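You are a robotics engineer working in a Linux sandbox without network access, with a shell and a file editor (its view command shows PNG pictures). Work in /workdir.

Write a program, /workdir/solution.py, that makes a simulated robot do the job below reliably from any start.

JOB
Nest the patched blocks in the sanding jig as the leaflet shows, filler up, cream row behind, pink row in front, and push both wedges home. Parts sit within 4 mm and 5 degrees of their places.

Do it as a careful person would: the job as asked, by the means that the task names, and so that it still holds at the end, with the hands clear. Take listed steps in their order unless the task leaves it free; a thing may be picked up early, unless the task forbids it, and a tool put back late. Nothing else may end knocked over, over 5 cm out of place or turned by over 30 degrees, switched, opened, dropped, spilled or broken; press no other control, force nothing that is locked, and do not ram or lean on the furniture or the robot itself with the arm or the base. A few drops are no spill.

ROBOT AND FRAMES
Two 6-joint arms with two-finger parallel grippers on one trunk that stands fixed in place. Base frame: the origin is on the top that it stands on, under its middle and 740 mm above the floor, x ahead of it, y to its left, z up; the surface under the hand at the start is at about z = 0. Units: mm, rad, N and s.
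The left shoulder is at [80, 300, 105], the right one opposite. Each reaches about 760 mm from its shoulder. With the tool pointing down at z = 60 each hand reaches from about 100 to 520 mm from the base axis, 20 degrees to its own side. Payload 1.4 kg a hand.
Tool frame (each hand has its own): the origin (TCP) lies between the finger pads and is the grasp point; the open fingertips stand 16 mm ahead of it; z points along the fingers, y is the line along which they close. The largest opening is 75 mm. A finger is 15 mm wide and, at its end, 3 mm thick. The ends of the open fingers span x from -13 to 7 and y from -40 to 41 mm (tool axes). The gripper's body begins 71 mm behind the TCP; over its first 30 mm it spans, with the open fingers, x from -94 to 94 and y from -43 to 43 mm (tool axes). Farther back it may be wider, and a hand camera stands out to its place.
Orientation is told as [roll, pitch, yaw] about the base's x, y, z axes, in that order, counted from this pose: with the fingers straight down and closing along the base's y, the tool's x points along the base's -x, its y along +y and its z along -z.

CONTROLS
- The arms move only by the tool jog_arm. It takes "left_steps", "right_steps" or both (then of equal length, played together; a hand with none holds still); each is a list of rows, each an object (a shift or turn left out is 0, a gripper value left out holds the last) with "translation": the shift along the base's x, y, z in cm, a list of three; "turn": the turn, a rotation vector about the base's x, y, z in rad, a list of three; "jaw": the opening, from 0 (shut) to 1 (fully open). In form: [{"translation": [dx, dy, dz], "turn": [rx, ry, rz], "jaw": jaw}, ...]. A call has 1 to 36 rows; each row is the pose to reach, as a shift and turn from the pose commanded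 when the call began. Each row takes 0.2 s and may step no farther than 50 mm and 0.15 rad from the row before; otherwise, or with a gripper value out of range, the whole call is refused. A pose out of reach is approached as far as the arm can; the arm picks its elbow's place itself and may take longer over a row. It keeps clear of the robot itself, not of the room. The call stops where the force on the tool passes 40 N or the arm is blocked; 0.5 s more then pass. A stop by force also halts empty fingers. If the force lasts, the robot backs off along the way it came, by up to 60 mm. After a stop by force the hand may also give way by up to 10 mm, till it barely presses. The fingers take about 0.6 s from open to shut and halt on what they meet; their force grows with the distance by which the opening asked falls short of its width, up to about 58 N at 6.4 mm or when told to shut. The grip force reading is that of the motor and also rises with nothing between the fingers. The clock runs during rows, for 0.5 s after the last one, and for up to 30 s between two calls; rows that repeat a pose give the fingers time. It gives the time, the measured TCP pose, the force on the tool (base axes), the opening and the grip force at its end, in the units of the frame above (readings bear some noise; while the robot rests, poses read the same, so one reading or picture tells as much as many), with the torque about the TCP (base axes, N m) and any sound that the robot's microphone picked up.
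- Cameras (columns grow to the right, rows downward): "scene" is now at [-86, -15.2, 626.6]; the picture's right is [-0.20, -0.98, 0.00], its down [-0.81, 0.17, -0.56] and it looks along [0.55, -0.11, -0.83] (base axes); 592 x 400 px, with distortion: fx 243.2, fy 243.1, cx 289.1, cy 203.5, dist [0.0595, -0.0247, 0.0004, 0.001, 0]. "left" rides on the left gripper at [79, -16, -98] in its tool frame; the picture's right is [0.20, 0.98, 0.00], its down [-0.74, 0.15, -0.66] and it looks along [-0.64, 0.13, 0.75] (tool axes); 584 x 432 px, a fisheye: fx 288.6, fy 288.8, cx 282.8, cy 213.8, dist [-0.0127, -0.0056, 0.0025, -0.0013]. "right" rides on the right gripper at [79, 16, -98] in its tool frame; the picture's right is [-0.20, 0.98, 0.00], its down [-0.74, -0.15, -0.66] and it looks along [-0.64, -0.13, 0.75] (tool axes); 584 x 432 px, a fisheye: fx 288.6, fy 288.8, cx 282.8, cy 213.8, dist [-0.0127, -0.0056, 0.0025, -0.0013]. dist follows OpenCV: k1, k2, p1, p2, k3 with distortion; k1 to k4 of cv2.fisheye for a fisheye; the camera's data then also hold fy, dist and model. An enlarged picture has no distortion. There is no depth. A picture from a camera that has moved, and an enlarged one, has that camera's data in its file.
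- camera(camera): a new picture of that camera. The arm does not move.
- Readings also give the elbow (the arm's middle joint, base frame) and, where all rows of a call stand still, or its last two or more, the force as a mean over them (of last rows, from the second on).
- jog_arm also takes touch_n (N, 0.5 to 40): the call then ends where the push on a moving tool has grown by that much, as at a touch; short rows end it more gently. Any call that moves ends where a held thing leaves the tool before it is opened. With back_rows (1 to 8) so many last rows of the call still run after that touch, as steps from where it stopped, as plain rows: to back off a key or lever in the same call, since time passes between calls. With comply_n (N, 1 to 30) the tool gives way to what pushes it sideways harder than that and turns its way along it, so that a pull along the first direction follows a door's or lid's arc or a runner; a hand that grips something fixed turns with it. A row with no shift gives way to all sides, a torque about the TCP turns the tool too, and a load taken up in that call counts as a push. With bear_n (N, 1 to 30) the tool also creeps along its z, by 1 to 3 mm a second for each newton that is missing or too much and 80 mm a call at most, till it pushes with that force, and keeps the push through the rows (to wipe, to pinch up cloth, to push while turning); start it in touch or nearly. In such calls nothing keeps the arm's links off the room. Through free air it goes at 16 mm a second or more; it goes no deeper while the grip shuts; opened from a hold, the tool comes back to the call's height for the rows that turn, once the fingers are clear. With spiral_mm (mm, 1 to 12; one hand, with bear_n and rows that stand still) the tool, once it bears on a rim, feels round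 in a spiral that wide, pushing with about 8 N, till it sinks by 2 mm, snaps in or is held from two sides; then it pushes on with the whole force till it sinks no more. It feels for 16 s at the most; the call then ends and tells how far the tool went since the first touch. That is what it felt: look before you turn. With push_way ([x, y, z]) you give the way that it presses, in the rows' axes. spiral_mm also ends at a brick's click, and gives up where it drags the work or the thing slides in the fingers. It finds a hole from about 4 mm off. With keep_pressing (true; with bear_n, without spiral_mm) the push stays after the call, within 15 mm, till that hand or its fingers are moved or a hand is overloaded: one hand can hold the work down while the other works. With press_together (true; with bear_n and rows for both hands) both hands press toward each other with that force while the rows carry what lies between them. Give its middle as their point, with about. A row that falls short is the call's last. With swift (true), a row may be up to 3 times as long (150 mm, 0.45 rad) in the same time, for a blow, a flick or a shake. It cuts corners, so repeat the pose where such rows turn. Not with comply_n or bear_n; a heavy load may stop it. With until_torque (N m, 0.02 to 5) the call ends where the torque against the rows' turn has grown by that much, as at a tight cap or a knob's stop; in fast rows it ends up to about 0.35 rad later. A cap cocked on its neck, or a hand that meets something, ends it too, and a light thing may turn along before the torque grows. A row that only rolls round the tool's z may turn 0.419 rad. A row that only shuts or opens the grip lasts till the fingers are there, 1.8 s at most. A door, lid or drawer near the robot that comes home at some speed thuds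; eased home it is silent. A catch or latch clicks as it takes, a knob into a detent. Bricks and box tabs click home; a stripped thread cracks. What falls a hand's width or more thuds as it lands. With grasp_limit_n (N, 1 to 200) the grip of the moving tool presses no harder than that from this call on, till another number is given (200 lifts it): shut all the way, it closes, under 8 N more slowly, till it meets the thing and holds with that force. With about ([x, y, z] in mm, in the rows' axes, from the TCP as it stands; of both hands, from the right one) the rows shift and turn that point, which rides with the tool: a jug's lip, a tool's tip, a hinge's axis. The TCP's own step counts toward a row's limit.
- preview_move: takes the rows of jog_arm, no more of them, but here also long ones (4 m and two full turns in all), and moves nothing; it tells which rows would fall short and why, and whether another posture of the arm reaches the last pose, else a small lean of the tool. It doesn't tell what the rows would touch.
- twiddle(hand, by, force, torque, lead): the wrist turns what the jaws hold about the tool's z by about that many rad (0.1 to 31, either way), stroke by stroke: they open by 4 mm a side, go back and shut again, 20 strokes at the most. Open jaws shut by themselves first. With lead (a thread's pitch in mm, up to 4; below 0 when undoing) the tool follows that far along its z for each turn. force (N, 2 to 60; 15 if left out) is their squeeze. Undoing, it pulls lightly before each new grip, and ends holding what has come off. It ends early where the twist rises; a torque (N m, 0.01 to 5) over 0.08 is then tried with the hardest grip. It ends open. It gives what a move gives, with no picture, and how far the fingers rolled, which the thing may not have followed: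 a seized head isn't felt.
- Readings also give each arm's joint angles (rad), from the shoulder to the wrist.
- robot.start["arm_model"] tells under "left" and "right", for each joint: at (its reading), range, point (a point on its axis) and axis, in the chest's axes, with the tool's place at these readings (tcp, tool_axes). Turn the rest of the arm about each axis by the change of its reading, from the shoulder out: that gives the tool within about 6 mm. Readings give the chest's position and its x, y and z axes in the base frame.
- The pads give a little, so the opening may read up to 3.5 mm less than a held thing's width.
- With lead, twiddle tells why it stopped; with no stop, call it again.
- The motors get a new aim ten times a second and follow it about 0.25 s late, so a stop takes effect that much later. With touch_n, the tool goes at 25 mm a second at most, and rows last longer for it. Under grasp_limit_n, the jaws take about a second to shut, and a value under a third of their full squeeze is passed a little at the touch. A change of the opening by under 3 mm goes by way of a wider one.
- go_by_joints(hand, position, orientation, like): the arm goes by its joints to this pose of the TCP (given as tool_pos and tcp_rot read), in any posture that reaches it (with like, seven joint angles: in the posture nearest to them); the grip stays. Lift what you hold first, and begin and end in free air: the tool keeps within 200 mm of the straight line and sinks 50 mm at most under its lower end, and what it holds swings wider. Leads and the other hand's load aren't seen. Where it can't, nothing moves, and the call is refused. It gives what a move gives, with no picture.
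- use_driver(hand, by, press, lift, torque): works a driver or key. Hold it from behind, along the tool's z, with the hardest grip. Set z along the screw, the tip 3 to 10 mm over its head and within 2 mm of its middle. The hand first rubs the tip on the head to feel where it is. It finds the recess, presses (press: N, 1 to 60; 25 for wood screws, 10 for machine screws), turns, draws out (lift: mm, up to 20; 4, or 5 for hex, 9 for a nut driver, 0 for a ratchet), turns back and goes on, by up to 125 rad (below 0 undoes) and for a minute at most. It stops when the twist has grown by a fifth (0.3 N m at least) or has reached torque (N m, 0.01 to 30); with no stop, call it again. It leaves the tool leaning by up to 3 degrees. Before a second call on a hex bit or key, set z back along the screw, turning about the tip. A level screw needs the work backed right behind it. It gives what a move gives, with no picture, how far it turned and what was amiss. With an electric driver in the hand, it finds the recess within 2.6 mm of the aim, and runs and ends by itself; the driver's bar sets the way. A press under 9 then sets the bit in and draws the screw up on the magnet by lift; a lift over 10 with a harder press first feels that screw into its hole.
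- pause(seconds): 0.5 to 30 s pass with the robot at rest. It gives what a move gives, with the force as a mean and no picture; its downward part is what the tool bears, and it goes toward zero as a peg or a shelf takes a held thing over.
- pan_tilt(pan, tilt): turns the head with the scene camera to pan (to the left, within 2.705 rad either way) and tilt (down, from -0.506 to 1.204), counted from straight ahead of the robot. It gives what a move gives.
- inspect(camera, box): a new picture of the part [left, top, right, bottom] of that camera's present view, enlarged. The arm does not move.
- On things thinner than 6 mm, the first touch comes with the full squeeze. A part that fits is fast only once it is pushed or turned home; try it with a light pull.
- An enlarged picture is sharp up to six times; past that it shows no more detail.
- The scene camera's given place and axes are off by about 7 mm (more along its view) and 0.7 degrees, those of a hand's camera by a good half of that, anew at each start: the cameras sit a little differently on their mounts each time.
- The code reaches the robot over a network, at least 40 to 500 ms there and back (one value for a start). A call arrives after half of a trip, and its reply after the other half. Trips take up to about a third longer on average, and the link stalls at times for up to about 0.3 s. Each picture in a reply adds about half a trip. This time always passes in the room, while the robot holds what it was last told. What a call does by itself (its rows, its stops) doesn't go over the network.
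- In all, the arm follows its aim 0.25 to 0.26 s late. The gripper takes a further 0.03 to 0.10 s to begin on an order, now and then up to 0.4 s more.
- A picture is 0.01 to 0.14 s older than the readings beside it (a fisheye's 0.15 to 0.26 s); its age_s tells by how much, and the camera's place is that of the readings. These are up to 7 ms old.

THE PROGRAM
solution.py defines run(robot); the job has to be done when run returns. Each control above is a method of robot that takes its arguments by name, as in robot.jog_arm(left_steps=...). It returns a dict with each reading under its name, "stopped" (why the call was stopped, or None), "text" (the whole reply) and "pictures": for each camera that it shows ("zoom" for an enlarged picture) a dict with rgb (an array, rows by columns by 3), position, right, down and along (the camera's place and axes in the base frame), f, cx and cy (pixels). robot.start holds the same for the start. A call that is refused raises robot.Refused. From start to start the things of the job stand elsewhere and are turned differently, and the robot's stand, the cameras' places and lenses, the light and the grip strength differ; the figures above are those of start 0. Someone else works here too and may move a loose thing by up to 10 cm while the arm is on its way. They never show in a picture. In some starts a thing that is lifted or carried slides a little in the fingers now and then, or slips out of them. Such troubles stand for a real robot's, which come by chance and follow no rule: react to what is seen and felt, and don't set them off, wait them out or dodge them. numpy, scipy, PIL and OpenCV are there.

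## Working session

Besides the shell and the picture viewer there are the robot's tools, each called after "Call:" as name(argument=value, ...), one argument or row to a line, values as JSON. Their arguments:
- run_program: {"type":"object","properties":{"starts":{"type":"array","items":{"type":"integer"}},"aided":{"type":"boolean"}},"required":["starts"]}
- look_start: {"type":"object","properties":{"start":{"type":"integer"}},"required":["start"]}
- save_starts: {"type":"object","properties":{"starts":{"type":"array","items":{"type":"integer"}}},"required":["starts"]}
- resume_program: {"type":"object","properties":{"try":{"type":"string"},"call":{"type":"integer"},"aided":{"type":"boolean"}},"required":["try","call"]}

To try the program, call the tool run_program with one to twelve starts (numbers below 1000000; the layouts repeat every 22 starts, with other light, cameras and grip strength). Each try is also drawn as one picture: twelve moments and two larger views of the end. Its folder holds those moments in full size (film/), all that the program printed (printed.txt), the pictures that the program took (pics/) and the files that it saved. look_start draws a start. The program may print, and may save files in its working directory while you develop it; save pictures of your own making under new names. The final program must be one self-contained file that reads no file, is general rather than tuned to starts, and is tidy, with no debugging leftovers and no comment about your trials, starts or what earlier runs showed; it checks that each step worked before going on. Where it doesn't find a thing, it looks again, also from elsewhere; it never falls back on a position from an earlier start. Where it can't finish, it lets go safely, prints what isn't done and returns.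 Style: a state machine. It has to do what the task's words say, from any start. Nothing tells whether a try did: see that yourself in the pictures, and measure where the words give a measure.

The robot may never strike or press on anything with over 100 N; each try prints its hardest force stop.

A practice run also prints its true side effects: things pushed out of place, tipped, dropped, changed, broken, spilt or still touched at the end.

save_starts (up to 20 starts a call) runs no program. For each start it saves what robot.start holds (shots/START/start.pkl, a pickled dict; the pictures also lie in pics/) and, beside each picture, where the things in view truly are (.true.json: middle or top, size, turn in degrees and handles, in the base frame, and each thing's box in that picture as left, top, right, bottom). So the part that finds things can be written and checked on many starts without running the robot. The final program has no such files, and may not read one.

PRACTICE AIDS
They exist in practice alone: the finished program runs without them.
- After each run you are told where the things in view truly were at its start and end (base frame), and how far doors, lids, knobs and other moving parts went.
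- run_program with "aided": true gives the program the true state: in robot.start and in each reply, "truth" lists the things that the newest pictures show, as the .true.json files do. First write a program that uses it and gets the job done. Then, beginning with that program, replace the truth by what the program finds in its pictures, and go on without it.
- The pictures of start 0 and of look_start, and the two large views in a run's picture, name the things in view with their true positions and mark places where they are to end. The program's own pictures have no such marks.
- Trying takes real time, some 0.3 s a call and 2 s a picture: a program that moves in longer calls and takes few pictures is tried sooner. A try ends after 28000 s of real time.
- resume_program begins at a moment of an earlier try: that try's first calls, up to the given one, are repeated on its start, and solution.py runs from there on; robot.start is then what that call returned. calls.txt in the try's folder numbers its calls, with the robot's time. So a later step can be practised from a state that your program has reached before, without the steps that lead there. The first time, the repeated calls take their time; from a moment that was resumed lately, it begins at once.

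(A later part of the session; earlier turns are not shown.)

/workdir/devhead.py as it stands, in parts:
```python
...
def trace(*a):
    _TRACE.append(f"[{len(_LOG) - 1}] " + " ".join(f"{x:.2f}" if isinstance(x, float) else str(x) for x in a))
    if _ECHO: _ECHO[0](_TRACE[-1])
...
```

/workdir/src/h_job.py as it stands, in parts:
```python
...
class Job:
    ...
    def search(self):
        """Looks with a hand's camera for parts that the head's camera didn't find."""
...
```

```bash
cd /workdir && cat src/c_view.py src/d_find.py; cat dv.py t_show.py build.py
```

```text
from b_model import *


# ---------------------------------------------------------------- pictures and edge fitting

class View:
    """One picture with its lens, the camera's believed pose and a mask of what is of no use."""

    def __init__(self, picture, pose=None):
        self.rgb = np.ascontiguousarray(picture["rgb"])
        self.focal = np.array([picture["f"], picture.get("fy", picture["f"])], float)
        self.centre = np.array([picture["cx"], picture["cy"]], float)
        self.model, self.dist = picture.get("model"), picture.get("dist")
        self.told = np.eye(4)
        axes = np.array([picture["right"], picture["down"], picture["along"]], float).T
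        self.told[:3, :3] = Rotation.from_matrix(axes).as_matrix()
        self.told[:3, 3] = picture["position"]
        self.pose = self.told if pose is None else pose
        self.smooth = cv2.GaussianBlur(self.rgb.astype(np.float32), (0, 0), 0.6)
        self.masked = np.zeros(self.rgb.shape[:2], np.uint8)
        if self.model == "fisheye":
            rim = cv2.morphologyEx((self.rgb.max(2) < 12).astype(np.uint8), cv2.MORPH_OPEN, np.ones((15, 15)))
            self.masked = cv2.dilate(rim, np.ones((13, 13)))
        self.masked[:2] = self.masked[-2:] = self.masked[:, :2] = self.masked[:, -2:] = 1

    def project(self, points):
        local = (points - self.pose[:3, 3]) @ self.pose[:3, :3]
        k = self.dist
        if self.model == "fisheye":
            r = np.hypot(local[..., 0], local[..., 1]) + 1e-9
            t = np.minimum(np.arctan2(r, local[..., 2]), 1.6)
            s = t * t
            flat = local[..., :2] * (t * (1 + s * (k[0] + s * (k[1] + s * (k[2] + s * k[3])))) / r)[..., None]
        else:
            flat = local[..., :2] / np.maximum(local[..., 2:], 1e-3)
            if self.model == "radial":
                x, y = flat[..., 0], flat[..., 1]
                s = np.minimum(x * x + y * y, 2.6)
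                gain = 1 + s * (k[0] + s * (k[1] + s * k[4]))
                flat = np.stack([x * gain + 2 * k[2] * x * y + k[3] * (s + 2 * x * x),
                                 y * gain + 2 * k[3] * x * y + k[2] * (s + 2 * y * y)], -1)
        return np.clip(flat * self.focal + self.centre, -9999, 9999)

    def usable(self, pixels):
        rows, cols = self.masked.shape
        at = np.rint(pixels).astype(int)
        return self.masked[np.clip(at[..., 1], 0, rows - 1), np.clip(at[..., 0], 0, cols - 1)] == 0

    def colours(self, pixels):
        """The picture's colours at an n x m array of pixels."""
        at = pixels.astype(np.float32)
        return cv2.remap(self.smooth, at[..., 0], at[..., 1], cv2.INTER_LINEAR, borderMode=cv2.BORDER_REPLICATE)

    def cover(self, things):
        """The pixels that the things take up."""
        cover = np.zeros_like(self.masked)
        shares = np.linspace(0, 1, 9)[:, None, None, None]
        for thing in things:
            for solid in thing.shape.solids:
                corners = apply(thing.pose, solid.reshape(-1, 3))
                points = (corners + shares * (corners[:, None] - corners)).reshape(-1, 3)
                points = points[(points - self.pose[:3, 3]) @ self.pose[:3, 2] > 10]
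                if len(points):
                    cv2.fillConvexPoly(cover, cv2.convexHull(np.rint(self.project(points)).astype(np.int32)), 1)
        return cover

    def mask_out(self, things, margin=3):
        self.masked |= cv2.dilate(self.cover(things), np.ones((2 * margin + 1,) * 2))

    def shows(self, points, things):
        """Which points are in the picture and not behind one of the things."""
        eye, seen = self.pose[:3, 3], self.usable(self.project(points))
        for thing in things:
            rays, to = points[seen] - eye, thing.pose[:3, 3] - eye
            share = np.clip(rays @ to / (rays * rays).sum(1), 0, 1)
            near = np.flatnonzero(seen)[np.linalg.norm(to - rays * share[:, None], axis=1) < thing.shape.radius]
            if len(near):
                back = inverse(thing.pose)
                seen[near] = ~thing.shape.hides(apply(back, eye), apply(back, points[near]))
        return seen

    def edges(self, things, others=(), outline_only=False):
        """The edge samples of the things that show: points, tangents, weights, whose they are."""
        columns = []
        for k, thing in enumerate(things):
            shape = thing.shape
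            sight = apply(inverse(thing.pose), self.pose[:3, 3]) - shape.points
            facing = np.einsum("nij,nj->ni", shape.sides, sight) / np.linalg.norm(sight, axis=1)[:, None]
            most, least = facing.max(1), facing.min(1)
            keep = (most > 0.12) & (shape.weights > 0) & ((least < 0) | (least > (2 if outline_only else 0.08)))
            columns.append((apply(thing.pose, shape.points[keep]), shape.tangents[keep] @ thing.pose[:3, :3].T,
                            shape.weights[keep], np.full(keep.sum(), k)))
        columns = [np.concatenate(column) for column in zip(*columns)]
        seen = self.shows(columns[0], list(things) + [other for other in others if other not in things])
        return [column[seen] for column in columns]

    def trace(self, points, tangents):
        """Where edge samples lie in the picture, their normals there, and how much each counts."""
        pixels = self.project(points)
        along = self.project(points + 0.2 * tangents) - pixels
        length = np.linalg.norm(along, axis=1) + 1e-9
        return pixels, along[:, ::-1] * [-1, 1] / length[:, None], np.minimum(1, length / 0.15) * self.usable(pixels)

    def contrast(self, pixels, normals, reach, step=0.5):
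        """Colour contrast across each edge sample, at offsets of up to reach pixels."""
        offsets = np.arange(-reach - 2 * step, reach + 2.01 * step, step)
        across = pixels[:, None] + normals[:, None] * offsets[:, None]
        along = normals[:, None, ::-1] * [-1, 1]
        profile = sum(self.colours(across + k * along) for k in (-1.2, 0, 1.2)) / 3
        change = profile[:, 2:] - profile[:, :-2]
        grey = change.mean(2, keepdims=True)
        return offsets[1:-1], np.sqrt(3 * grey[..., 0] ** 2 + 4 * ((change - grey) ** 2).sum(2))

    def find_edges(self, pixels, normals, reach):
        """Offset and strength of the best edge near each sample."""
        offsets, strength = self.contrast(pixels, normals, reach)
        inner = strength[:, 1:-1]
        peak = (inner >= strength[:, :-2]) & (inner > strength[:, 2:])
        merit = peak * np.sqrt(inner) * np.exp(-0.9 * (offsets[1:-1] / reach) ** 2)
        rows, k = np.arange(len(pixels)), merit.argmax(1) + 1
        a, b, c = strength[rows, k - 1], strength[rows, k], strength[rows, k + 1]
        found = offsets[k] + 0.5 * np.clip(0.5 * (a - c) / np.minimum(a - 2 * b + c, -1e-6), -1, 1)
        return found, b * peak.any(1)

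    def slopes(self, points, pixels, normals, about):
        """How each sample moves along its normal per step of its body about the given point."""
        grad = np.stack([((self.project(points + 0.05 * axis) - pixels) * normals).sum(1) / 0.05
                         for axis in np.eye(3)], 1)
        return np.hstack([grad, np.cross(points - about, grad)])

    def support(self, things, others=(), outline_only=False):
        """For each thing, the weight of its edges that the picture bears out and of all that show."""
        points, tangents, weights, whose = self.edges(things, others, outline_only)
        if not len(points):
            return np.zeros((2, len(things)))
        pixels, normals, counts = self.trace(points, tangents)
        found, strength = self.find_edges(pixels, normals, 2.5)
        borne = (np.abs(found) < 1.2) & (strength > 5)
        return np.array([np.bincount(whose, weights * counts * share, len(things)) for share in (borne, 1)])


def agreement(views, things, others=(), outline_only=False):
    """The share of the things' visible edges that the views bear out, and their weight."""
    borne, shown = sum(view.support(things, others, outline_only) for view in views).sum(1)
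    return borne / max(shown, 1e-6), shown


EDGE_NOISE = 1.2


def edge_equations(view, points, tangents, weights, about, reach):
    """Slopes, offsets and weights of the edge samples as they are found in the view."""
    if not len(points):
        return np.zeros((0, 6)), np.zeros(0), np.zeros(0)
    pixels, normals, counts = view.trace(points, tangents)
    found, strength = view.find_edges(pixels, normals, reach)
    return view.slopes(points, pixels, normals, about), found, weights * counts * np.clip((strength - 3) / 12, 0, 1)


def refine(pose, prior, covariance, equations, reaches):
    """Robust fit of a pose to edges. equations(pose, reach, afresh) searches them in each round."""
    stiffness = np.linalg.inv(covariance)
    for k, reach in enumerate(reaches):
        rows = equations(pose, reach, k in (0, len(reaches) - 2))
        slopes, found, weights = (np.concatenate(column) for column in zip(*rows))
        off, step = step_between(prior, pose), np.zeros(6)
        for softness in (0.6, 0.3, 0.2):
            trust = weights / (1 + ((found - slopes @ step) / (softness * reach)) ** 2) ** 2 / EDGE_NOISE ** 2
            normal = slopes.T @ (slopes * trust[:, None]) + stiffness
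            step = np.linalg.solve(normal, slopes.T @ (trust * found) - stiffness @ off)
        pose = nudged(pose, step)
    return pose, np.linalg.inv(normal)


def fit_thing(views, thing, others, covariance, reaches=(5, 3, 2, 2), prior=None):
    """Move the thing to where the views show it. Returns the covariance of its pose."""
    samples = {}

    def equations(pose, reach, afresh):
        thing.pose = pose
        for view in views if afresh else ():
            points, tangents, weights, _ = view.edges([thing], others)
            samples[view] = apply(inverse(pose), points), tangents @ pose[:3, :3], weights
        return [edge_equations(view, apply(pose, points), tangents @ pose[:3, :3].T, weights, pose[:3, 3], reach)
                for view, (points, tangents, weights) in samples.items()]

    thing.pose, left = refine(thing.pose, thing.pose if prior is None else prior, covariance, equations, reaches)
    return left


def fit_camera(views, things, others, covariance, reaches=(5, 3, 2, 2), prior=None, outline_only=False):
    """Move the camera that took all the views to where they fit the things (one list for each view)."""
    samples = {}

    def equations(pose, reach, afresh):
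        for view, own in zip(views, things):
            view.pose = pose
            if afresh:
                samples[view] = view.edges(own, others, outline_only)[:3]
        rows = [edge_equations(view, *samples[view], pose[:3, 3], reach) for view in views]
        return [(-slopes, found, weights) for slopes, found, weights in rows]

    start = views[0].pose
    pose, left = refine(start, start if prior is None else prior, covariance, equations, reaches)
    for view in views:
        view.pose = pose
    return left


def best_steps(view, things, others, about, steps, count=1, blur=1.5, outline_only=False):
    """Of many trial steps of the things about a point, those that lay most edges on contrast."""
    points, tangents, weights, _ = view.edges(things, others, outline_only)
    if len(points) < 5:
        return np.zeros((1, 6))
    some = slice(None, None, 1 + len(points) // 400)
    pixels, normals, counts = view.trace(points[some], tangents[some])
    moves = view.slopes(points[some], pixels, normals, about).astype(np.float32) @ steps.T.astype(np.float32)
    reach = min(70, int(np.abs(moves).max()) + 2)
    offsets, strength = view.contrast(pixels, normals, reach, step=1.0)
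    strength = np.sqrt(np.clip(strength - 4, 0, 50)).astype(np.float32)
    strength *= view.usable(pixels[:, None] + normals[:, None] * offsets[:, None])
    strength = cv2.GaussianBlur(strength, (int(blur * 3) * 2 + 1, 1), blur)
    at = np.clip(np.rint(moves - offsets[0]).astype(np.int32), 0, len(offsets) - 1)
    scores = (weights[some] * counts) @ np.take_along_axis(strength, at, 1)
    chosen = []
    while len(chosen) < count and scores.max() >= 0:
        chosen.append(scores.argmax())
        scores[np.abs(moves - moves[:, chosen[-1:]]).mean(0) < 2 * blur] = -1
    return steps[chosen]
from c_view import *


# ---------------------------------------------------------------- finding things

# Tones are log(red / green), log(green / blue) and log(green), each less that of the table.
TONES = {BLOCK: ((-0.17, -0.12, 0.15), (0.2, 0.13, 1.5)), BAR: ((0.17, 0.07, -0.8), (0.45, 0.35, 0.1)),
         WEDGE: ((0.55, -0.5, -3.0), (4.0, 1.0, 0.2)), JIG: ((0.08, 0.16, -0.2), (0.32, 0.5, 0.7))}
TONE_SLACK = np.array([0.08, 0.08, 0.25])
LYING = spread(3, 0.001, 0.001, 4)


def tones_of(rgb):
    red, green, blue = np.moveaxis(np.log(rgb + 4.0), -1, 0)
    return np.stack([red - green, green - blue, green], -1)


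def likeness(tones, shape):
    low, high = TONES[shape]
    return np.clip(1 - np.maximum(low - tones, tones - high) / TONE_SLACK, 0, 1).prod(-1)


class Area:
    """A level rectangle, given by a frame and its bounds in that frame."""

    def __init__(self, frame, x, y):
        self.frame, self.x, self.y = frame, x, y

    def grid(self, pitch, z):
        x, y = np.meshgrid(np.arange(*self.x, pitch), np.arange(*self.y, pitch))
        return apply(self.frame, np.stack([x, y, np.full(x.shape, z)], -1))


def note_table_tone(view, area, things):
    """Gives the view the tone of the bare table in it."""
    pixels = view.project(area.grid(8, 0)).reshape(-1, 2)
    pixels = np.rint(pixels[view.usable(pixels)]).astype(int)
    bare = pixels[view.cover(things)[pixels[:, 1], pixels[:, 0]] == 0]
    samples = view.smooth[bare[:, 1], bare[:, 0]] if len(bare) > 20 else view.smooth.reshape(-1, 3)
    view.table = np.median(tones_of(samples), axis=0)


def top_face(shape, pitch):
    """Samples of the shape's top: along its outline, their directions, and inside it."""
    on_top = (shape.points[:, 2] > shape.height - 0.1) & (shape.weights == 1)
    some = slice(None, None, 1 + on_top.sum() // 70)
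    tangents = shape.tangents[on_top][some]
    inside = lattice(np.arange(shape.low[0], shape.high[0], pitch), np.arange(shape.low[1], shape.high[1], pitch),
                     [shape.height])
    inside = inside[shape.gap(inside - [0, 0, 3]) < -2.5]
    for x, y, _, radius, _, _ in shape.ovals:
        inside = inside[np.hypot(inside[:, 0] - x, inside[:, 1] - y) > radius + 1.5]
    inside = inside[np.random.default_rng(0).permutation(len(inside))[:30]]
    return shape.points[on_top][some], np.arctan2(tangents[:, 1], tangents[:, 0]), inside


def plan_of(views, shape, ground):
    """The views laid on a plane: how much each spot is an edge in 18 directions, and of the shape's tone."""
    total = np.zeros(ground.shape[:2] + (4,), np.float32)
    for view in views:
        pixels = view.project(ground)
        valid = cv2.erode(view.usable(pixels).astype(np.uint8), np.ones((3, 3))).astype(np.float32)
        tones = (tones_of(view.colours(pixels)) - view.table).astype(np.float32)
        gx, gy = (cv2.Sobel(tones, -1, *order, scale=1 / 8) * np.float32([2.5, 2.5, 1]) for order in ((1, 0), (0, 1)))
        norm = (gx * gx + gy * gy).sum(2) + 0.04 ** 2
        layers = (gy * gy - gx * gx).sum(2) / norm, -2 * (gx * gy).sum(2) / norm, likeness(tones, shape), valid
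        total += np.dstack(layers) * valid[..., None]
    unseen = total[..., 3] == 0
    cosine, sine, tone = np.moveaxis(total[..., :3] / np.maximum(total[..., 3:], 1), -1, 0)
    edges = [np.clip((cosine * np.cos(a) + sine * np.sin(a) - 0.4) / 0.5, 0, 1) for a in np.arange(18) * 20 * DEG]
    return ([np.where(unseen, 0.3, cv2.GaussianBlur(edge, (0, 0), 0.7)).astype(np.float32) for edge in edges],
            np.where(unseen, 0.3, tone).astype(np.float32))


def candidates(views, shape, area, floor, count, pitch=2.0):
    """The likeliest poses of the shape, lying on the given floor within the area."""
    ground = area.grid(pitch, floor + shape.height)
    edges, tone = plan_of(views, shape, ground)
    outline, directions, inside = top_face(shape, 3)
    rows, cols = tone.shape
    pad = int(shape.radius / pitch) + 2
    edges, tone = [np.pad(edge, pad) for edge in edges], np.pad(tone, pad)

    def mean_over(maps, points, yaw):
        total = np.zeros((rows, cols), np.float32)
        for layer, (x, y) in zip(maps, np.rint(apply(turn(z=yaw), points)[:, :2] / pitch).astype(int) + pad):
            total += layer[y:y + rows, x:x + cols]
        return total / len(points)

    best, best_yaw = np.zeros((2, rows, cols), np.float32)
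    for yaw in np.arange(0, np.pi if shape is BAR else 2 * np.pi, 1.8 * pitch / shape.radius):
        bins = np.rint((directions + yaw) / (10 * DEG)).astype(int) % 18
        score = mean_over([edges[k] for k in bins], outline, yaw) * mean_over([tone] * len(inside), inside, yaw)
        best_yaw[score > best] = yaw
        np.maximum(best, score, out=best)
    poses = []
    while len(poses) < count and best.max() > 0.12:
        row, col = np.unravel_index(best.argmax(), best.shape)
        poses.append(planar(*ground[row, col, :2], best_yaw[row, col] + yaw_of(area.frame), floor))
        taken = (120, 8) if shape is BAR else (14, 14)
        cv2.ellipse(best, (int(col), int(row)), [int(radius / pitch) for radius in taken],
                    float(best_yaw[row, col] / DEG), 0, 360, 0, -1)
    return poses


def top_tones(views, thing, others):
    """The tones at those spots on the thing's top that the views show."""
    points = apply(thing.pose, top_face(thing.shape, 3)[2])
    tones = [tones_of(view.colours(view.project(points)[None])[0])[view.shows(points, others)] - view.table
             for view in views]
    return np.concatenate(tones)


def in_sight(views, thing):
    """The views that have a fair part of the thing in them."""
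    points = apply(thing.pose, thing.shape.rim[::5])
    return [view for view in views if view.usable(view.project(points)).mean() > 0.15]
"""dev helpers"""
import sys,os,json,glob,pickle,time
os.environ['OMP_NUM_THREADS']=os.environ['OPENBLAS_NUM_THREADS']='1'
sys.path.insert(0,'/workdir/src')
from PIL import Image
import builtins,devhead
for _n in('trace','U','xyw'):setattr(builtins,_n,getattr(devhead,_n))
devhead._ECHO.append(print)
import importlib
globals().update({k:v for k,v in vars(importlib.import_module(sorted(os.path.basename(f)[:-3] for f in glob.glob('/workdir/src/[a-y]_*.py'))[-1])).items() if k[0]!='_'})
np.set_printoptions(precision=2,suppress=True,linewidth=200)
U=np.array([1,1,1,57.3,57.3,57.3])
def pic(f):
    d=json.load(open(f[:-4]+'.json'));d['rgb']=np.array(Image.open(f).convert('RGB'));return d
def draw(v,T,others=(),k=1,gamma=0.8):
    im=(255*(v.rgb/255.)**gamma).astype('u1');im[v.masked>0]=im[v.masked>0]//4*3+np.array([0,0,50],'u1')
    im=cv2.resize(im,None,fx=k,fy=k,interpolation=cv2.INTER_CUBIC)
    if T:
        for u in v.project(v.edges(T,others)[0]):
            x,y=np.rint((u+.5)*k-.5).astype(int);im[y,x]=(0,255,0)
    return im
def mont(ims,cols,out='v/a.png',scale=1):
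    h=max(i.shape[0] for i in ims);w=max(i.shape[1] for i in ims);R=np.zeros((h*((len(ims)-1)//cols+1),w*cols,3),'u1')
    for k,i in enumerate(ims):R[k//cols*h:k//cols*h+i.shape[0],k%cols*w:k%cols*w+i.shape[1]]=i
    if scale!=1:R=cv2.resize(R,None,fx=scale,fy=scale,interpolation=cv2.INTER_AREA)
    Image.fromarray(R).save(out)
def read_tool(r,h):
    T=shift(*r[h+'_tool_pos']);T[:3,:3]=Rotation.from_euler('xyz',r[h+'_tcp_rot']).as_matrix();return T@DOWN
def robot_things(r):
    T=[]
    for h,s in SIDES.items():
        t=read_tool(r,h);T+=hand_of(t,r[h+'_opening'])+links_of(s,joints_for(s,t))
    return T
def xyw(p): return np.array([p[0,3],p[1,3],yaw_of(p)/DEG])
class End(BaseException): pass
def load_log(run):
    L=pickle.load(open(run+'/log.pkl','rb'));fs=sorted(glob.glob(run+'/pics/*.png'),key=lambda f:int(os.path.basename(f).split('_')[0]))
    k=3
    for i,l in enumerate(L):
        for c,p in l[2]['pictures'].items():
            if i==0: p['file']=f'{run}/pics/000_{c}.png'
            else: p['file']=fs[k] if k<len(fs) else None;k+=1
    return L
def with_rgb(r):
    r=dict(r);r['pictures']={c:dict(p,rgb=np.array(Image.open(p['file']).convert('RGB'))) for c,p in r['pictures'].items() if p['file'] and os.path.exists(p['file'])};return r
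class Replay:
    class Refused(Exception): pass
    def __init__(s,run,stop=10**9):
        s.L=load_log(run);s.k=0;s.start=with_rgb(s.L[0][2]);s.stop=stop;devhead._LOG[:]=[0]
    def __getattr__(s,name):
        def call(**k):
            if s.k+1>=len(s.L) or s.k+1>s.stop: raise End()
            if s.L[s.k+1][0]!=name: print('DIVERGED at',s.k+1,name,s.L[s.k+1][0]);raise End()
            s.k+=1;devhead._LOG.append(0);r=s.L[s.k][2]
            if 'refused' in r: raise s.Refused(r['refused'])
            return with_rgb(r)
        return call
def truth_of(L):
    d={}
    for l in L:
        for t in l[2].get('truth') or []: d[tuple(t['centre'])]=t
    return [t for t in d.values() if t['name']!='leaflet']
def kind_of(t): return [k for k in SHAPES if k in t['name']][0]
def why(arm,tools,opening,obstacles,held=None):
    tools=np.asarray(tools);out=['room %.2f'%arm.room(tools).min()]
    if arm.room(tools).min()<=-1: return out
    hand=hand_of(np.eye(4),opening)+([held] if held else [])
    for h in hand:
        for o in obstacles:
            c=clearance(swept(tools,h.skin()),[o],14)
            if c<14: out.append(f'{h.kind}-{o.kind} {c:.1f}')
    for k in (1,2,3):
        P=np.vstack([links_of(arm.side,q)[k].skin() for q in arm.joints(tools)])
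        for o in obstacles:
            c=clearance(P,[o],18)
            if c<18: out.append(f'link{k}-{o.kind} {c:.1f}')
    W=np.vstack([h.skin() for h in hand])
    out.append('self %.1f'%min(clearance(apply(t,W),links_of(arm.side,q)[:2],20) for t,q in zip(tools,arm.joints(tools))))
    return out
class R0:
    start=pickle.load(open('/workdir/shots/0/start.pkl','rb'))
    class Refused(Exception):pass
def layout(n):
    L=pickle.load(open(f'/workdir/lay/{n}.pkl','rb'));job=Job(R0);sc=job.scene
    sc.jig=Thing('jig',JIG,L['jig']);sc.leaflet=Thing('leaflet',LEAFLET,L['leaflet']);sc.parts=[Thing(k,SHAPES[k],p) for k,p in L['parts']];return job
"""t_show.py run call,call,... [scale] -> v/a.png"""
from dv import *
L=load_log('runs/'+sys.argv[1]);ims=[]
for k in sys.argv[2].split(','):
    for c,p in L[int(k)][2]['pictures'].items():
        im=(255*(np.array(Image.open(p['file']).convert('RGB'))/255.)**0.8).astype('u1');cv2.putText(im,k,(5,20),0,0.6,(255,255,0),2);ims.append(im)
mont(ims,int(sys.argv[3]) if len(sys.argv)>3 else 2)
"""python3 build.py dev|final [last module] -> solution.py"""
import sys,glob,re,os
def build(mode,extra=None):
    files=sorted(f for f in glob.glob('/workdir/src/[a-y]_*.py'))+([f'/workdir/src/{extra}.py'] if extra else [])
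    out=[]
    for f in files:
        t=open(f).read();t=re.sub(r'^from [a-z]_\w+ import \*\n+','',t,flags=re.M)
        if mode=='final': t=re.sub(r'^.*#dev\n','',t,flags=re.M)
        out.append(t.strip('\n'))
    text='\n\n\n'.join(out)+'\n'
    if mode=='final': return (open('/workdir/src/head.txt').read() if os.path.exists('/workdir/src/head.txt') else '')+text
    return open('/workdir/devhead.py').read()+text+'\n_main = run\ndef run(robot): _dev_run(robot, _main)\n'
if __name__=='__main__':
    t=build(*sys.argv[1:]);compile(t,'solution.py','exec');open('/workdir/solution.py','w').write(t);print(len(t.splitlines()),'lines')
```

```bash
cd /workdir && ls runs/ | tail -12; ls runs/015_start15; sed -n '500,530p' runs/015_start15/calls.txt | cut -c1-110; grep -n "front bar" runs/015_start15/trace.txt | head -3 | cut -c1-200
```

```text
013_start2
013_start4
013_start5
013_start7
014_start15
015_start0
015_start10
015_start15
015_start19
015_start2
015_start5
015_start7
calls.txt
film
film.png
log.pkl
pics
printed.txt
solution.py
trace.txt
500 1389.5 s jog_arm
501 1390.0 s camera
502 1392.6 s jog_arm
503 1393.1 s camera
504 1395.6 s jog_arm
505 1396.1 s camera
506 1398.5 s jog_arm
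507 1400.5 s jog_arm
508 1400.9 s camera
509 1404.2 s jog_arm
510 1404.6 s camera
511 1408.5 s jog_arm
512 1411.8 s jog_arm
513 1415.6 s jog_arm
514 1416.0 s camera
515 1419.6 s jog_arm
516 1426.5 s jog_arm
517 1427.0 s camera
518 1427.7 s inspect
519 1428.3 s inspect
520 1429.0 s inspect
521 1429.7 s inspect
522 1430.3 s inspect
523 1431.0 s inspect
524 1431.7 s inspect
525 1432.4 s inspect
526 1454.2 s jog_arm
527 1454.6 s camera
528 1458.4 s jog_arm
529 1461.7 s jog_arm
530 1465.5 s jog_arm
1064:[489] PLAN front bar approach left bar [-374.71  -15.99   78.02] [-113.   -0.   90.] 36 [  0.17 207.97  24.78   0.4   -0.    -0.17] [ -0.32 418.91  42.78   1.11   0.    -0.17]
1143:[508] PLAN front bar push left bar [-115.78   -1.76   88.65] [ -0.37 383.06  41.45   1.16   0.    -0.09] [ -0.39 401.28  41.45   1.18   0.    -0.09] [-115.78   -1.76   88.65]
1170:[514] TROUBLE the front bar is not home
```

```bash
cd /workdir && sed -n '1064,1172p' runs/015_start15/trace.txt | grep -E "SEAT|PUSHED|send|track bar|held" | cut -c1-190; python3 t_show.py 015_start15 499,501,503,505,508,510,514,527 2
```

```text
[490] send left 22 50 {} None [-1.06  0.31  1.18 -0.03 -0.07  0.06] [0.5, -0.6, 1.3] 50.00
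[491] track bar [-374.74  -16.63   78.  ] [-0.47 -0.43 -0.02] 1.00 76.39
[492] send left 5 36 {} None [-1.03  0.6   0.55 -0.04 -0.06  0.05] [-0.7, 0.0, 0.8] 35.90
[493] send left 5 None {'touch_n': 12.0} None [-1.33  0.73  1.16  0.05 -0.    0.07] [-0.5, -0.2, 1.5] 35.90
[494] send left 3 0 {'grasp_limit_n': 40.0} None [-1.03  0.63  0.56 -0.05  0.14  0.01] [0.3, 0.7, -0.1] 19.40
[495] send left 9 None {} None [ 1.19  0.76 -1.36  0.06 -0.2   0.11] [0.7, 0.3, -2.5] 19.40
[496] held 1.00 1 [-0.27  0.21 -0.59  0.01 -0.82 -0.35]
[497] send left 21 None {} None [-1.86  0.7   1.59 -0.01  0.29 -0.23] [-3.7, 1.8, -2.2] 19.40
[498] held 1.00 1 [-0.21 -0.83  1.88 -0.18 -1.85 -0.87]
[498] track bar [-46.57   0.11 -90.3 ] [-0.12  0.12 -0.1 ] 1.00 64.27
[499] send left 5 None {} None [ 0.99  0.81 -0.91  0.26 -0.11  0.08] [-3.5, 0.8, -1.4] 19.40
[500] send left 10 None {'touch_n': 12.0} None [-2.52 -0.53  1.37 -0.64  0.55  0.01] [4.4, -0.4, 5.0] 19.40
[501] held 0.94 1 [ 0.21  0.41 -0.98  0.1   1.36  0.6 ]
[501] track bar [-46.62   0.12 -90.24] [-0.03  0.04  0.05] 1.00 62.69
[501] SEAT 1 0 [-1.76 -2.95  4.12 -2.29 -0.1  -0.63]
[502] send left 4 None {'touch_n': 12.0} None [-4.81 -1.11  2.49 -0.77  1.29 -0.49] [0.3, 0.2, 4.7] 19.40
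[503] held 0.96 1 [ 0.05  0.12 -0.29  0.03  0.4   0.17]
[503] track bar [-46.62   0.12 -90.28] [ 0.   -0.   -0.04] 0.98 63.43
[503] SEAT 1 1 [-1.76 -2.85  3.77 -1.78  0.29 -0.79]
[504] send left 3 None {'touch_n': 12.0} None [-6.03 -1.4   2.59 -0.7   1.33 -0.71] [0.4, 0.5, 4.8] 19.40
[505] held 1.00 1 [ 0.02  0.03 -0.07  0.01  0.15  0.06]
[505] track bar [-46.63   0.12 -90.27] [-0.01  0.01  0.02] 1.00 62.54
[505] SEAT 1 2 [-1.6  -2.72  3.65 -1.63  0.42 -0.88]
[506] send left 3 26 {} None [-1.6   0.28 -1.81 -0.23  0.5  -0.07] [3.6, -0.4, 0.5] 26.20
[507] send left 5 None {} None [-0.83  0.74 -1.9  -0.13  0.12  0.12] [-0.4, 0.4, -1.0] 26.20
[508] track bar [-46.63   0.11 -90.26] [-0.   -0.    0.01] 1.00 61.80
[508] track bar [-115.78   -1.76   88.65] [-0.15  1.52 -0.48] 0.97 75.29
[509] send left 5 0 {} None [-1.08  0.79 -0.82  0.48  0.56 -0.11] [3.3, -1.3, 1.1] 0.00
[510] track bar [-46.55  -0.07 -90.22] [-0.08 -0.19  0.03] 0.99 84.60
[510] track bar [-115.97   -1.76   88.8 ] [-0.14  0.13  0.15] 1.00 104.00
[511] send left 8 None {'touch_n': 12.0} None [-0.3   0.63  1.41  0.35 -0.23 -0.17] [-0.6, -0.2, 1.3] 0.00
[512] send left 8 None {'touch_n': 22.0} None [-22.19  21.82   2.5    5.18   4.92  -1.96] [-8.1, 7.0, 0.2] 0.00
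[512] PUSHED -2.64 [-2.21  1.52  1.6   5.11  4.86 -1.79]
[513] send left 14 None {} None [-0.72  0.75 -1.84  0.5  -0.09 -0.38] [-1.5, -0.1, -1.8] 0.00
[514] track bar [-46.56  -0.28 -90.24] [-0.15 -0.14 -0.02] 0.98 82.90
[514] track bar [-104.78    0.     89.77] [-0.1   0.1  -0.23] 0.39 100.80
[514] track bar [-101.26    0.01   90.97] [ 0.53 -0.52  0.97] 0.01 66.81
[515] send left 8 None {} None [ 0.17  0.84 -1.45  0.04 -0.15  0.22] [2.5, -1.3, 0.7] 0.00
```

View /workdir/v/a.png

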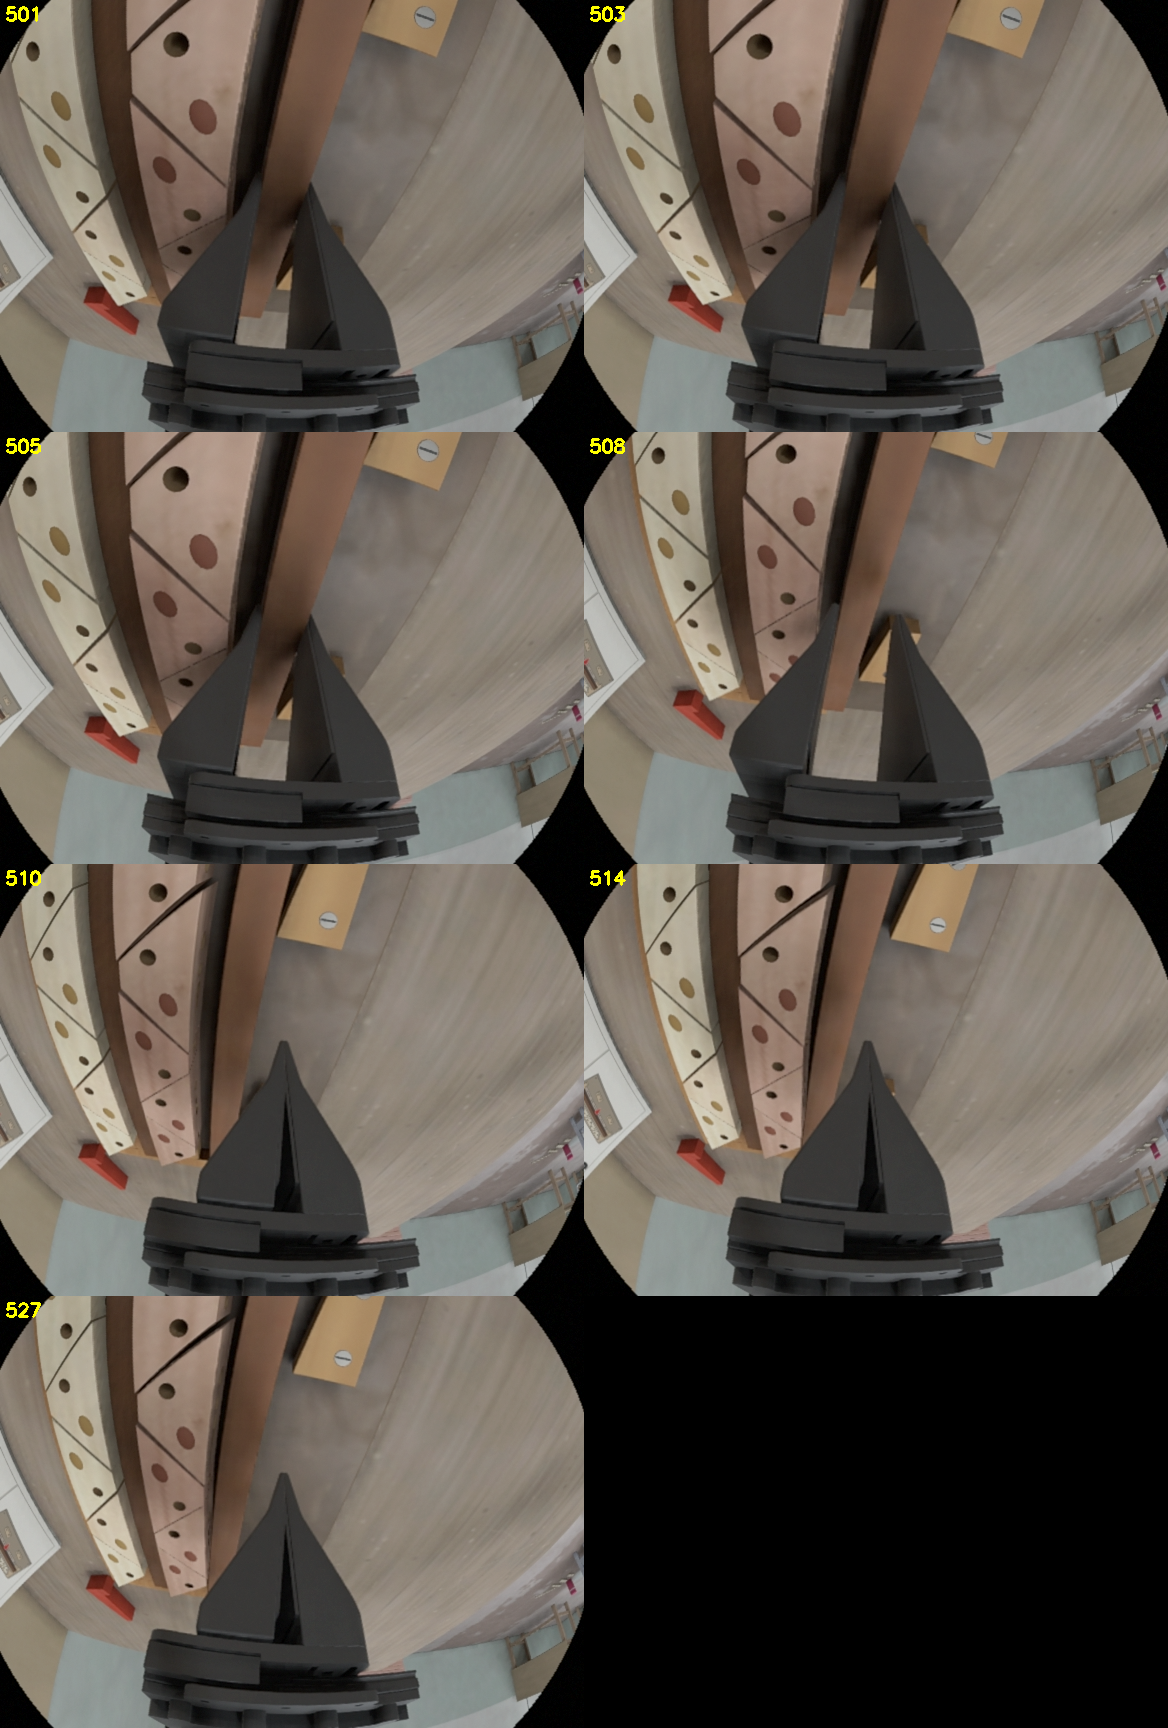

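```bash
cd /workdir && cat > t_seat.py <<'EOF'
"""t_seat.py RUNPREFIX [all] -> seat sequences that needed slides"""
import sys,glob,re,numpy as np
n=0;first=[]
for d in sorted(glob.glob('runs/'+sys.argv[1]+'*')):
    seq=[];name=None
    def flush():
        global n
        if seq:
            n+=1;first.append(seq[0][2])
            if len(seq)>(int(sys.argv[2]) if len(sys.argv)>2 else 1): print(d[5:],name,' | '.join(f'{k}:{t} '+' '.join('%.1f'%v for v in m) for k,t,m in seq))
    for l in open(d+'/trace.txt'):
        if ' PLAN ' in l:
            flush();seq=[];name=re.sub(r' block| from the left','',re.search(r'PLAN (.*?) (approach|push|slide|carry)',l).group(1))
        m=re.search(r'\[(\d+)\] SEAT (\d+) (\d+) \[(.*)\]',l)
        if m: seq.append((m.group(1),m.group(2),np.array(m.group(4).split(),float)))
    flush()
first=np.array(first);np.set_printoptions(precision=2,suppress=True);print(n,first.mean(0),first.std(0))
EOF
python3 t_seat.py 015
```

```text
015_start0 middle bar 45:1 -0.5 0.2 4.9 0.7 -0.4 -0.4 | 47:1 -0.1 -0.2 4.7 0.5 -0.0 -0.3 | 49:1 -0.2 -1.8 1.9 -0.2 0.1 -0.3
015_start0 cream 2 83:1 -0.3 -2.0 3.3 -0.2 0.1 -0.0 | 85:1 -0.8 -0.6 -0.2 -0.1 0.3 0.1
015_start0 pink 1 198:1 -2.0 -1.1 0.3 -0.1 0.4 0.0 | 200:1 -1.4 -0.4 0.6 -0.3 0.5 0.0
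015_start0 pink 4 250:1 -1.1 -2.0 1.6 -0.5 0.3 -0.1 | 252:1 -1.1 -1.7 0.9 -0.5 0.7 -0.1
015_start10 cream 1 60:1 -1.6 -1.4 2.4 -0.2 0.3 0.2 | 62:1 -0.2 -0.2 1.8 -0.2 0.5 0.2
015_start10 pink 5 187:1 -1.8 -1.6 0.8 0.3 0.6 -0.3 | 189:1 -1.6 -1.3 0.7 0.4 0.8 -0.3
015_start10 pink 1 206:1 -1.9 -3.5 0.9 -0.9 0.1 -0.2 | 208:1 -0.6 -0.1 0.8 -0.8 0.2 0.1
015_start10 pink 4 299:1 -0.5 -2.0 2.0 -0.4 0.4 -0.4 | 301:1 -0.5 -1.3 1.3 0.2 0.7 -0.5
015_start10 front bar 361:1 -3.6 0.9 -0.8 -0.6 0.1 0.1 | 363:1 -2.4 0.1 -0.5 -0.5 -0.1 0.3
015_start10 left wedge 390:1 -2.3 0.9 1.9 1.3 -0.4 0.2 | 392:1 0.0 2.0 -0.4 1.4 -0.1 0.1
015_start15 cream 1 228:1 0.0 -3.0 1.9 -0.7 -0.1 -0.2 | 230:1 -0.1 -0.4 1.6 -0.6 -0.1 -0.1
015_start15 pink 6 375:1 -3.1 -1.1 0.7 -0.1 0.4 0.1 | 377:1 -1.6 -0.7 2.2 -0.1 0.6 0.1
015_start15 pink 5 395:1 -1.6 1.7 2.4 0.5 0.1 -0.0 | 397:1 -1.5 1.3 2.0 0.4 0.4 -0.2
015_start15 pink 4 472:1 -2.5 1.0 5.3 -0.4 0.3 0.1 | 474:1 -1.0 0.9 2.4 0.0 0.5 0.1
015_start15 front bar 501:1 -1.8 -3.0 4.1 -2.3 -0.1 -0.6 | 503:1 -1.8 -2.9 3.8 -1.8 0.3 -0.8 | 505:1 -1.6 -2.7 3.6 -1.6 0.4 -0.9
015_start19 pink 6 447:1 -1.5 -1.7 1.3 0.1 0.4 -0.2 | 449:1 -0.8 -1.2 1.1 0.0 0.4 -0.3
015_start19 pink 3 516:1 -0.2 -2.5 1.7 0.1 -0.2 -0.4 | 518:1 -0.4 -0.3 1.4 0.4 -0.0 0.0
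015_start19 pink 4 552:1 -2.1 -1.4 2.6 -0.4 0.1 0.6 | 554:1 -0.4 -1.0 2.9 -0.1 0.2 0.3
015_start19 front bar 570:1 -2.5 -0.7 2.4 -0.1 0.2 0.2 | 572:1 0.2 -0.5 2.0 0.3 0.2 0.1
015_start19 left wedge 598:1 0.5 2.7 0.2 0.7 -0.1 0.3 | 600:1 0.1 -0.5 -0.1 0.3 -0.0 0.2
015_start19 right wedge 623:1 -2.2 1.3 1.4 0.5 0.0 0.6 | 625:1 1.8 -1.3 3.1 0.4 -0.3 0.6
015_start2 cream 3 164:1 -1.2 -1.3 3.8 -1.3 -0.1 -0.1 | 166:1 0.0 0.5 4.2 -0.6 0.2 0.1
015_start2 pink 5 218:1 -3.3 1.9 1.0 0.8 0.4 0.2 | 220:1 -1.4 0.7 1.0 1.0 0.4 -0.0
015_start2 pink 1 240:1 -2.1 -2.2 1.6 -0.5 0.6 -0.1 | 242:1 -0.9 -0.9 2.1 -0.7 0.8 -0.1
015_start2 pink 2 257:1 -2.6 0.4 1.6 0.7 0.8 0.2 | 259:1 -1.7 0.1 1.7 0.5 1.1 0.2
015_start2 pink 3 275:1 -2.1 -0.2 0.8 -0.5 -0.6 0.8 | 277:1 -1.3 0.3 0.9 -0.5 -0.3 0.5
015_start2 pink 4 293:1 -1.7 3.6 3.6 2.3 -0.2 0.3 | 295:1 -1.6 3.2 3.1 2.1 -0.5 0.4 | 297:1 -1.4 2.2 2.1 1.6 -0.2 0.5
015_start2 front bar 326:1 -1.8 -1.8 2.3 4.2 -0.8 0.7 | 328:1 -1.9 -2.4 3.1 3.3 -0.6 0.4 | 330:1 -1.2 -2.9 3.7 2.9 -0.3 0.5 | 332:1 -0.1 -3.5 4.3 2.0 -0.3 0.7
015_start2 left wedge 372:1 -0.2 0.7 3.6 1.7 -0.2 0.9 | 374:1 -0.9 -0.7 2.0 0.7 0.2 0.6
015_start5 cream 1 63:1 -1.2 -1.7 0.6 0.1 0.2 -0.3 | 65:1 -0.4 -0.1 0.5 -0.0 0.2 -0.1
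015_start5 pink 1 212:1 -1.5 -1.6 0.8 -0.8 -0.0 -0.4 | 214:1 -0.3 0.1 1.9 -0.6 -0.1 -0.2
015_start5 pink 2 229:1 -2.0 -0.8 1.8 0.0 0.1 0.1 | 231:1 -0.2 -1.4 2.5 -0.1 0.3 0.2
015_start5 pink 4 264:1 -1.4 1.6 7.9 0.7 0.1 -0.0 | 266:1 -1.3 2.2 7.8 1.6 0.2 -0.0 | 268:1 -1.2 2.7 7.1 2.5 0.4 -0.1 | 270:1 -1.0 3.2 6.9 3.1 0.4 0.1
015_start5 front bar 297:1 -2.0 -0.5 -0.5 -1.7 0.0 -0.4 | 299:1 -1.8 -0.4 0.0 -1.7 0.1 -0.3
015_start7 cream 5 114:1 0.2 3.2 1.4 0.7 -0.1 -0.1 | 116:1 0.2 0.1 1.6 -0.1 0.0 -0.2
015_start7 pink 5 194:1 -0.8 2.0 0.8 0.0 0.3 0.2 | 196:1 -0.8 0.6 0.2 0.4 0.6 0.1
015_start7 pink 1 213:1 -3.8 -2.9 0.2 -0.1 0.3 -0.2 | 215:1 -2.0 -1.5 0.9 -0.5 0.7 -0.4
108 [-0.96 -0.17  1.78  0.06  0.09  0.02] [0.87 1.29 1.23 0.74 0.26 0.26]
```

```bash
cd /workdir && awk -F'[][]' '$2>=319 && $2<=345' runs/015_start2/trace.txt | grep -E "SEAT|PUSHED|send|track bar|held|PLAN|TROUB" | cut -c1-170; python3 t_show.py 015_start2 323,326,332,335 2
```

```text
[319] send left 3 0 {'grasp_limit_n': 40.0} None [-1.84  0.29  0.09 -0.55 -0.69  0.17] [0.5, 0.2, 1.2] 19.50
[320] send left 9 None {} None [-1.57 -0.54 -1.18 -0.54 -0.69  0.17] [-0.2, -0.7, -2.2] 19.50
[321] held 0.68 8 [-0.02 -0.22  5.36 -0.03 -0.26 -0.  ]
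[322] send left 13 None {} None [-2.49 -0.34 -0.14 -0.46 -0.77  0.49] [-2.6, 0.8, -1.4] 19.50
[323] held 0.86 1 [ 0.22 -0.31  0.05 -0.06  0.73 -0.38]
[323] track bar [-46.66   1.22 -90.14] [-0.02  0.    0.04] 0.97 64.00
[324] send left 2 None {} None [-2.18 -1.17  0.71 -0.69 -0.78  0.57] [-1.0, -0.3, 0.0] 19.50
[325] send left 10 None {'touch_n': 12.0} None [-1.27 -1.65 -0.47 -0.34 -0.89  0.57] [2.3, -3.7, 1.1] 19.50
[326] held 0.96 3 [ 1.11 -0.21 -1.7  -0.08  4.64 -0.21]
[326] track bar [-46.77   1.22 -90.25] [-0.11  0.   -0.12] 0.98 56.00
[326] SEAT 1 0 [-1.76 -1.83  2.31  4.25 -0.84  0.68]
[327] send left 7 None {'touch_n': 12.0} None [-2.58 -2.19  0.52 -0.63 -0.56  0.54] [1.1, -3.4, 2.8] 19.50
[328] held 0.96 1 [ 0.86 -0.16 -1.25 -0.11  3.87  0.22]
[328] track bar [-46.78   1.22 -90.21] [-0.01  0.    0.04] 1.00 54.00
[328] SEAT 1 1 [-1.92 -2.43  3.1   3.3  -0.59  0.42]
[329] send left 7 None {'touch_n': 12.0} None [-3.54 -3.74  0.91 -1.13 -0.16  0.83] [1.5, -3.6, 3.6] 19.50
[330] held 1.00 1 [ 0.8  -0.24 -1.18 -0.11  4.16  0.25]
[330] track bar [-46.79   1.22 -90.21] [-0.  0.  0.] 1.00 54.00
[330] SEAT 1 2 [-1.24 -2.93  3.68  2.94 -0.32  0.52]
[331] send left 7 None {'touch_n': 12.0} None [-3.06 -5.63  1.75 -1.56 -0.21  0.85] [1.2, -4.4, 5.3] 19.50
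[332] held 1.00 1 [ 0.59 -0.17 -0.99 -0.06  3.62  0.26]
[332] track bar [-46.77   1.22 -90.16] [0.02 0.   0.04] 1.00 55.00
[332] SEAT 1 3 [-0.12 -3.55  4.28  2.05 -0.28  0.73]
[333] send left 3 26 {} None [-2.22 -0.29  0.35 -0.53 -0.4   0.54] [-2.1, 1.1, 1.1] 25.70
[334] send left 5 None {} None [-1.63 -0.15 -0.64 -0.13 -0.5   0.28] [-0.2, 0.1, -0.5] 25.70
[335] track bar [-46.72   1.22 -90.17] [ 0.05 -0.   -0.  ] 1.00 66.00
[335] track bar [-113.68   -3.52   90.65] [-0.57  0.03 -0.08] 0.98 108.32
[335] TROUBLE the bar doesn't lie where it was put
[336] send left 3 31.70 {} None [-1.33  0.35 -0.44 -0.24 -0.49  0.34] [0.0, -0.5, -0.3] 31.50
[337] send left 7 None {} None [-1.12  0.23 -1.01 -0.31 -0.83  0.13] [0.0, 0.9, -1.3] 31.50
[338] send left 35 31.50 {} None [-1.74  0.47  0.22 -0.09  0.46 -0.16] [0.2, -0.1, 1.1] 31.50
```

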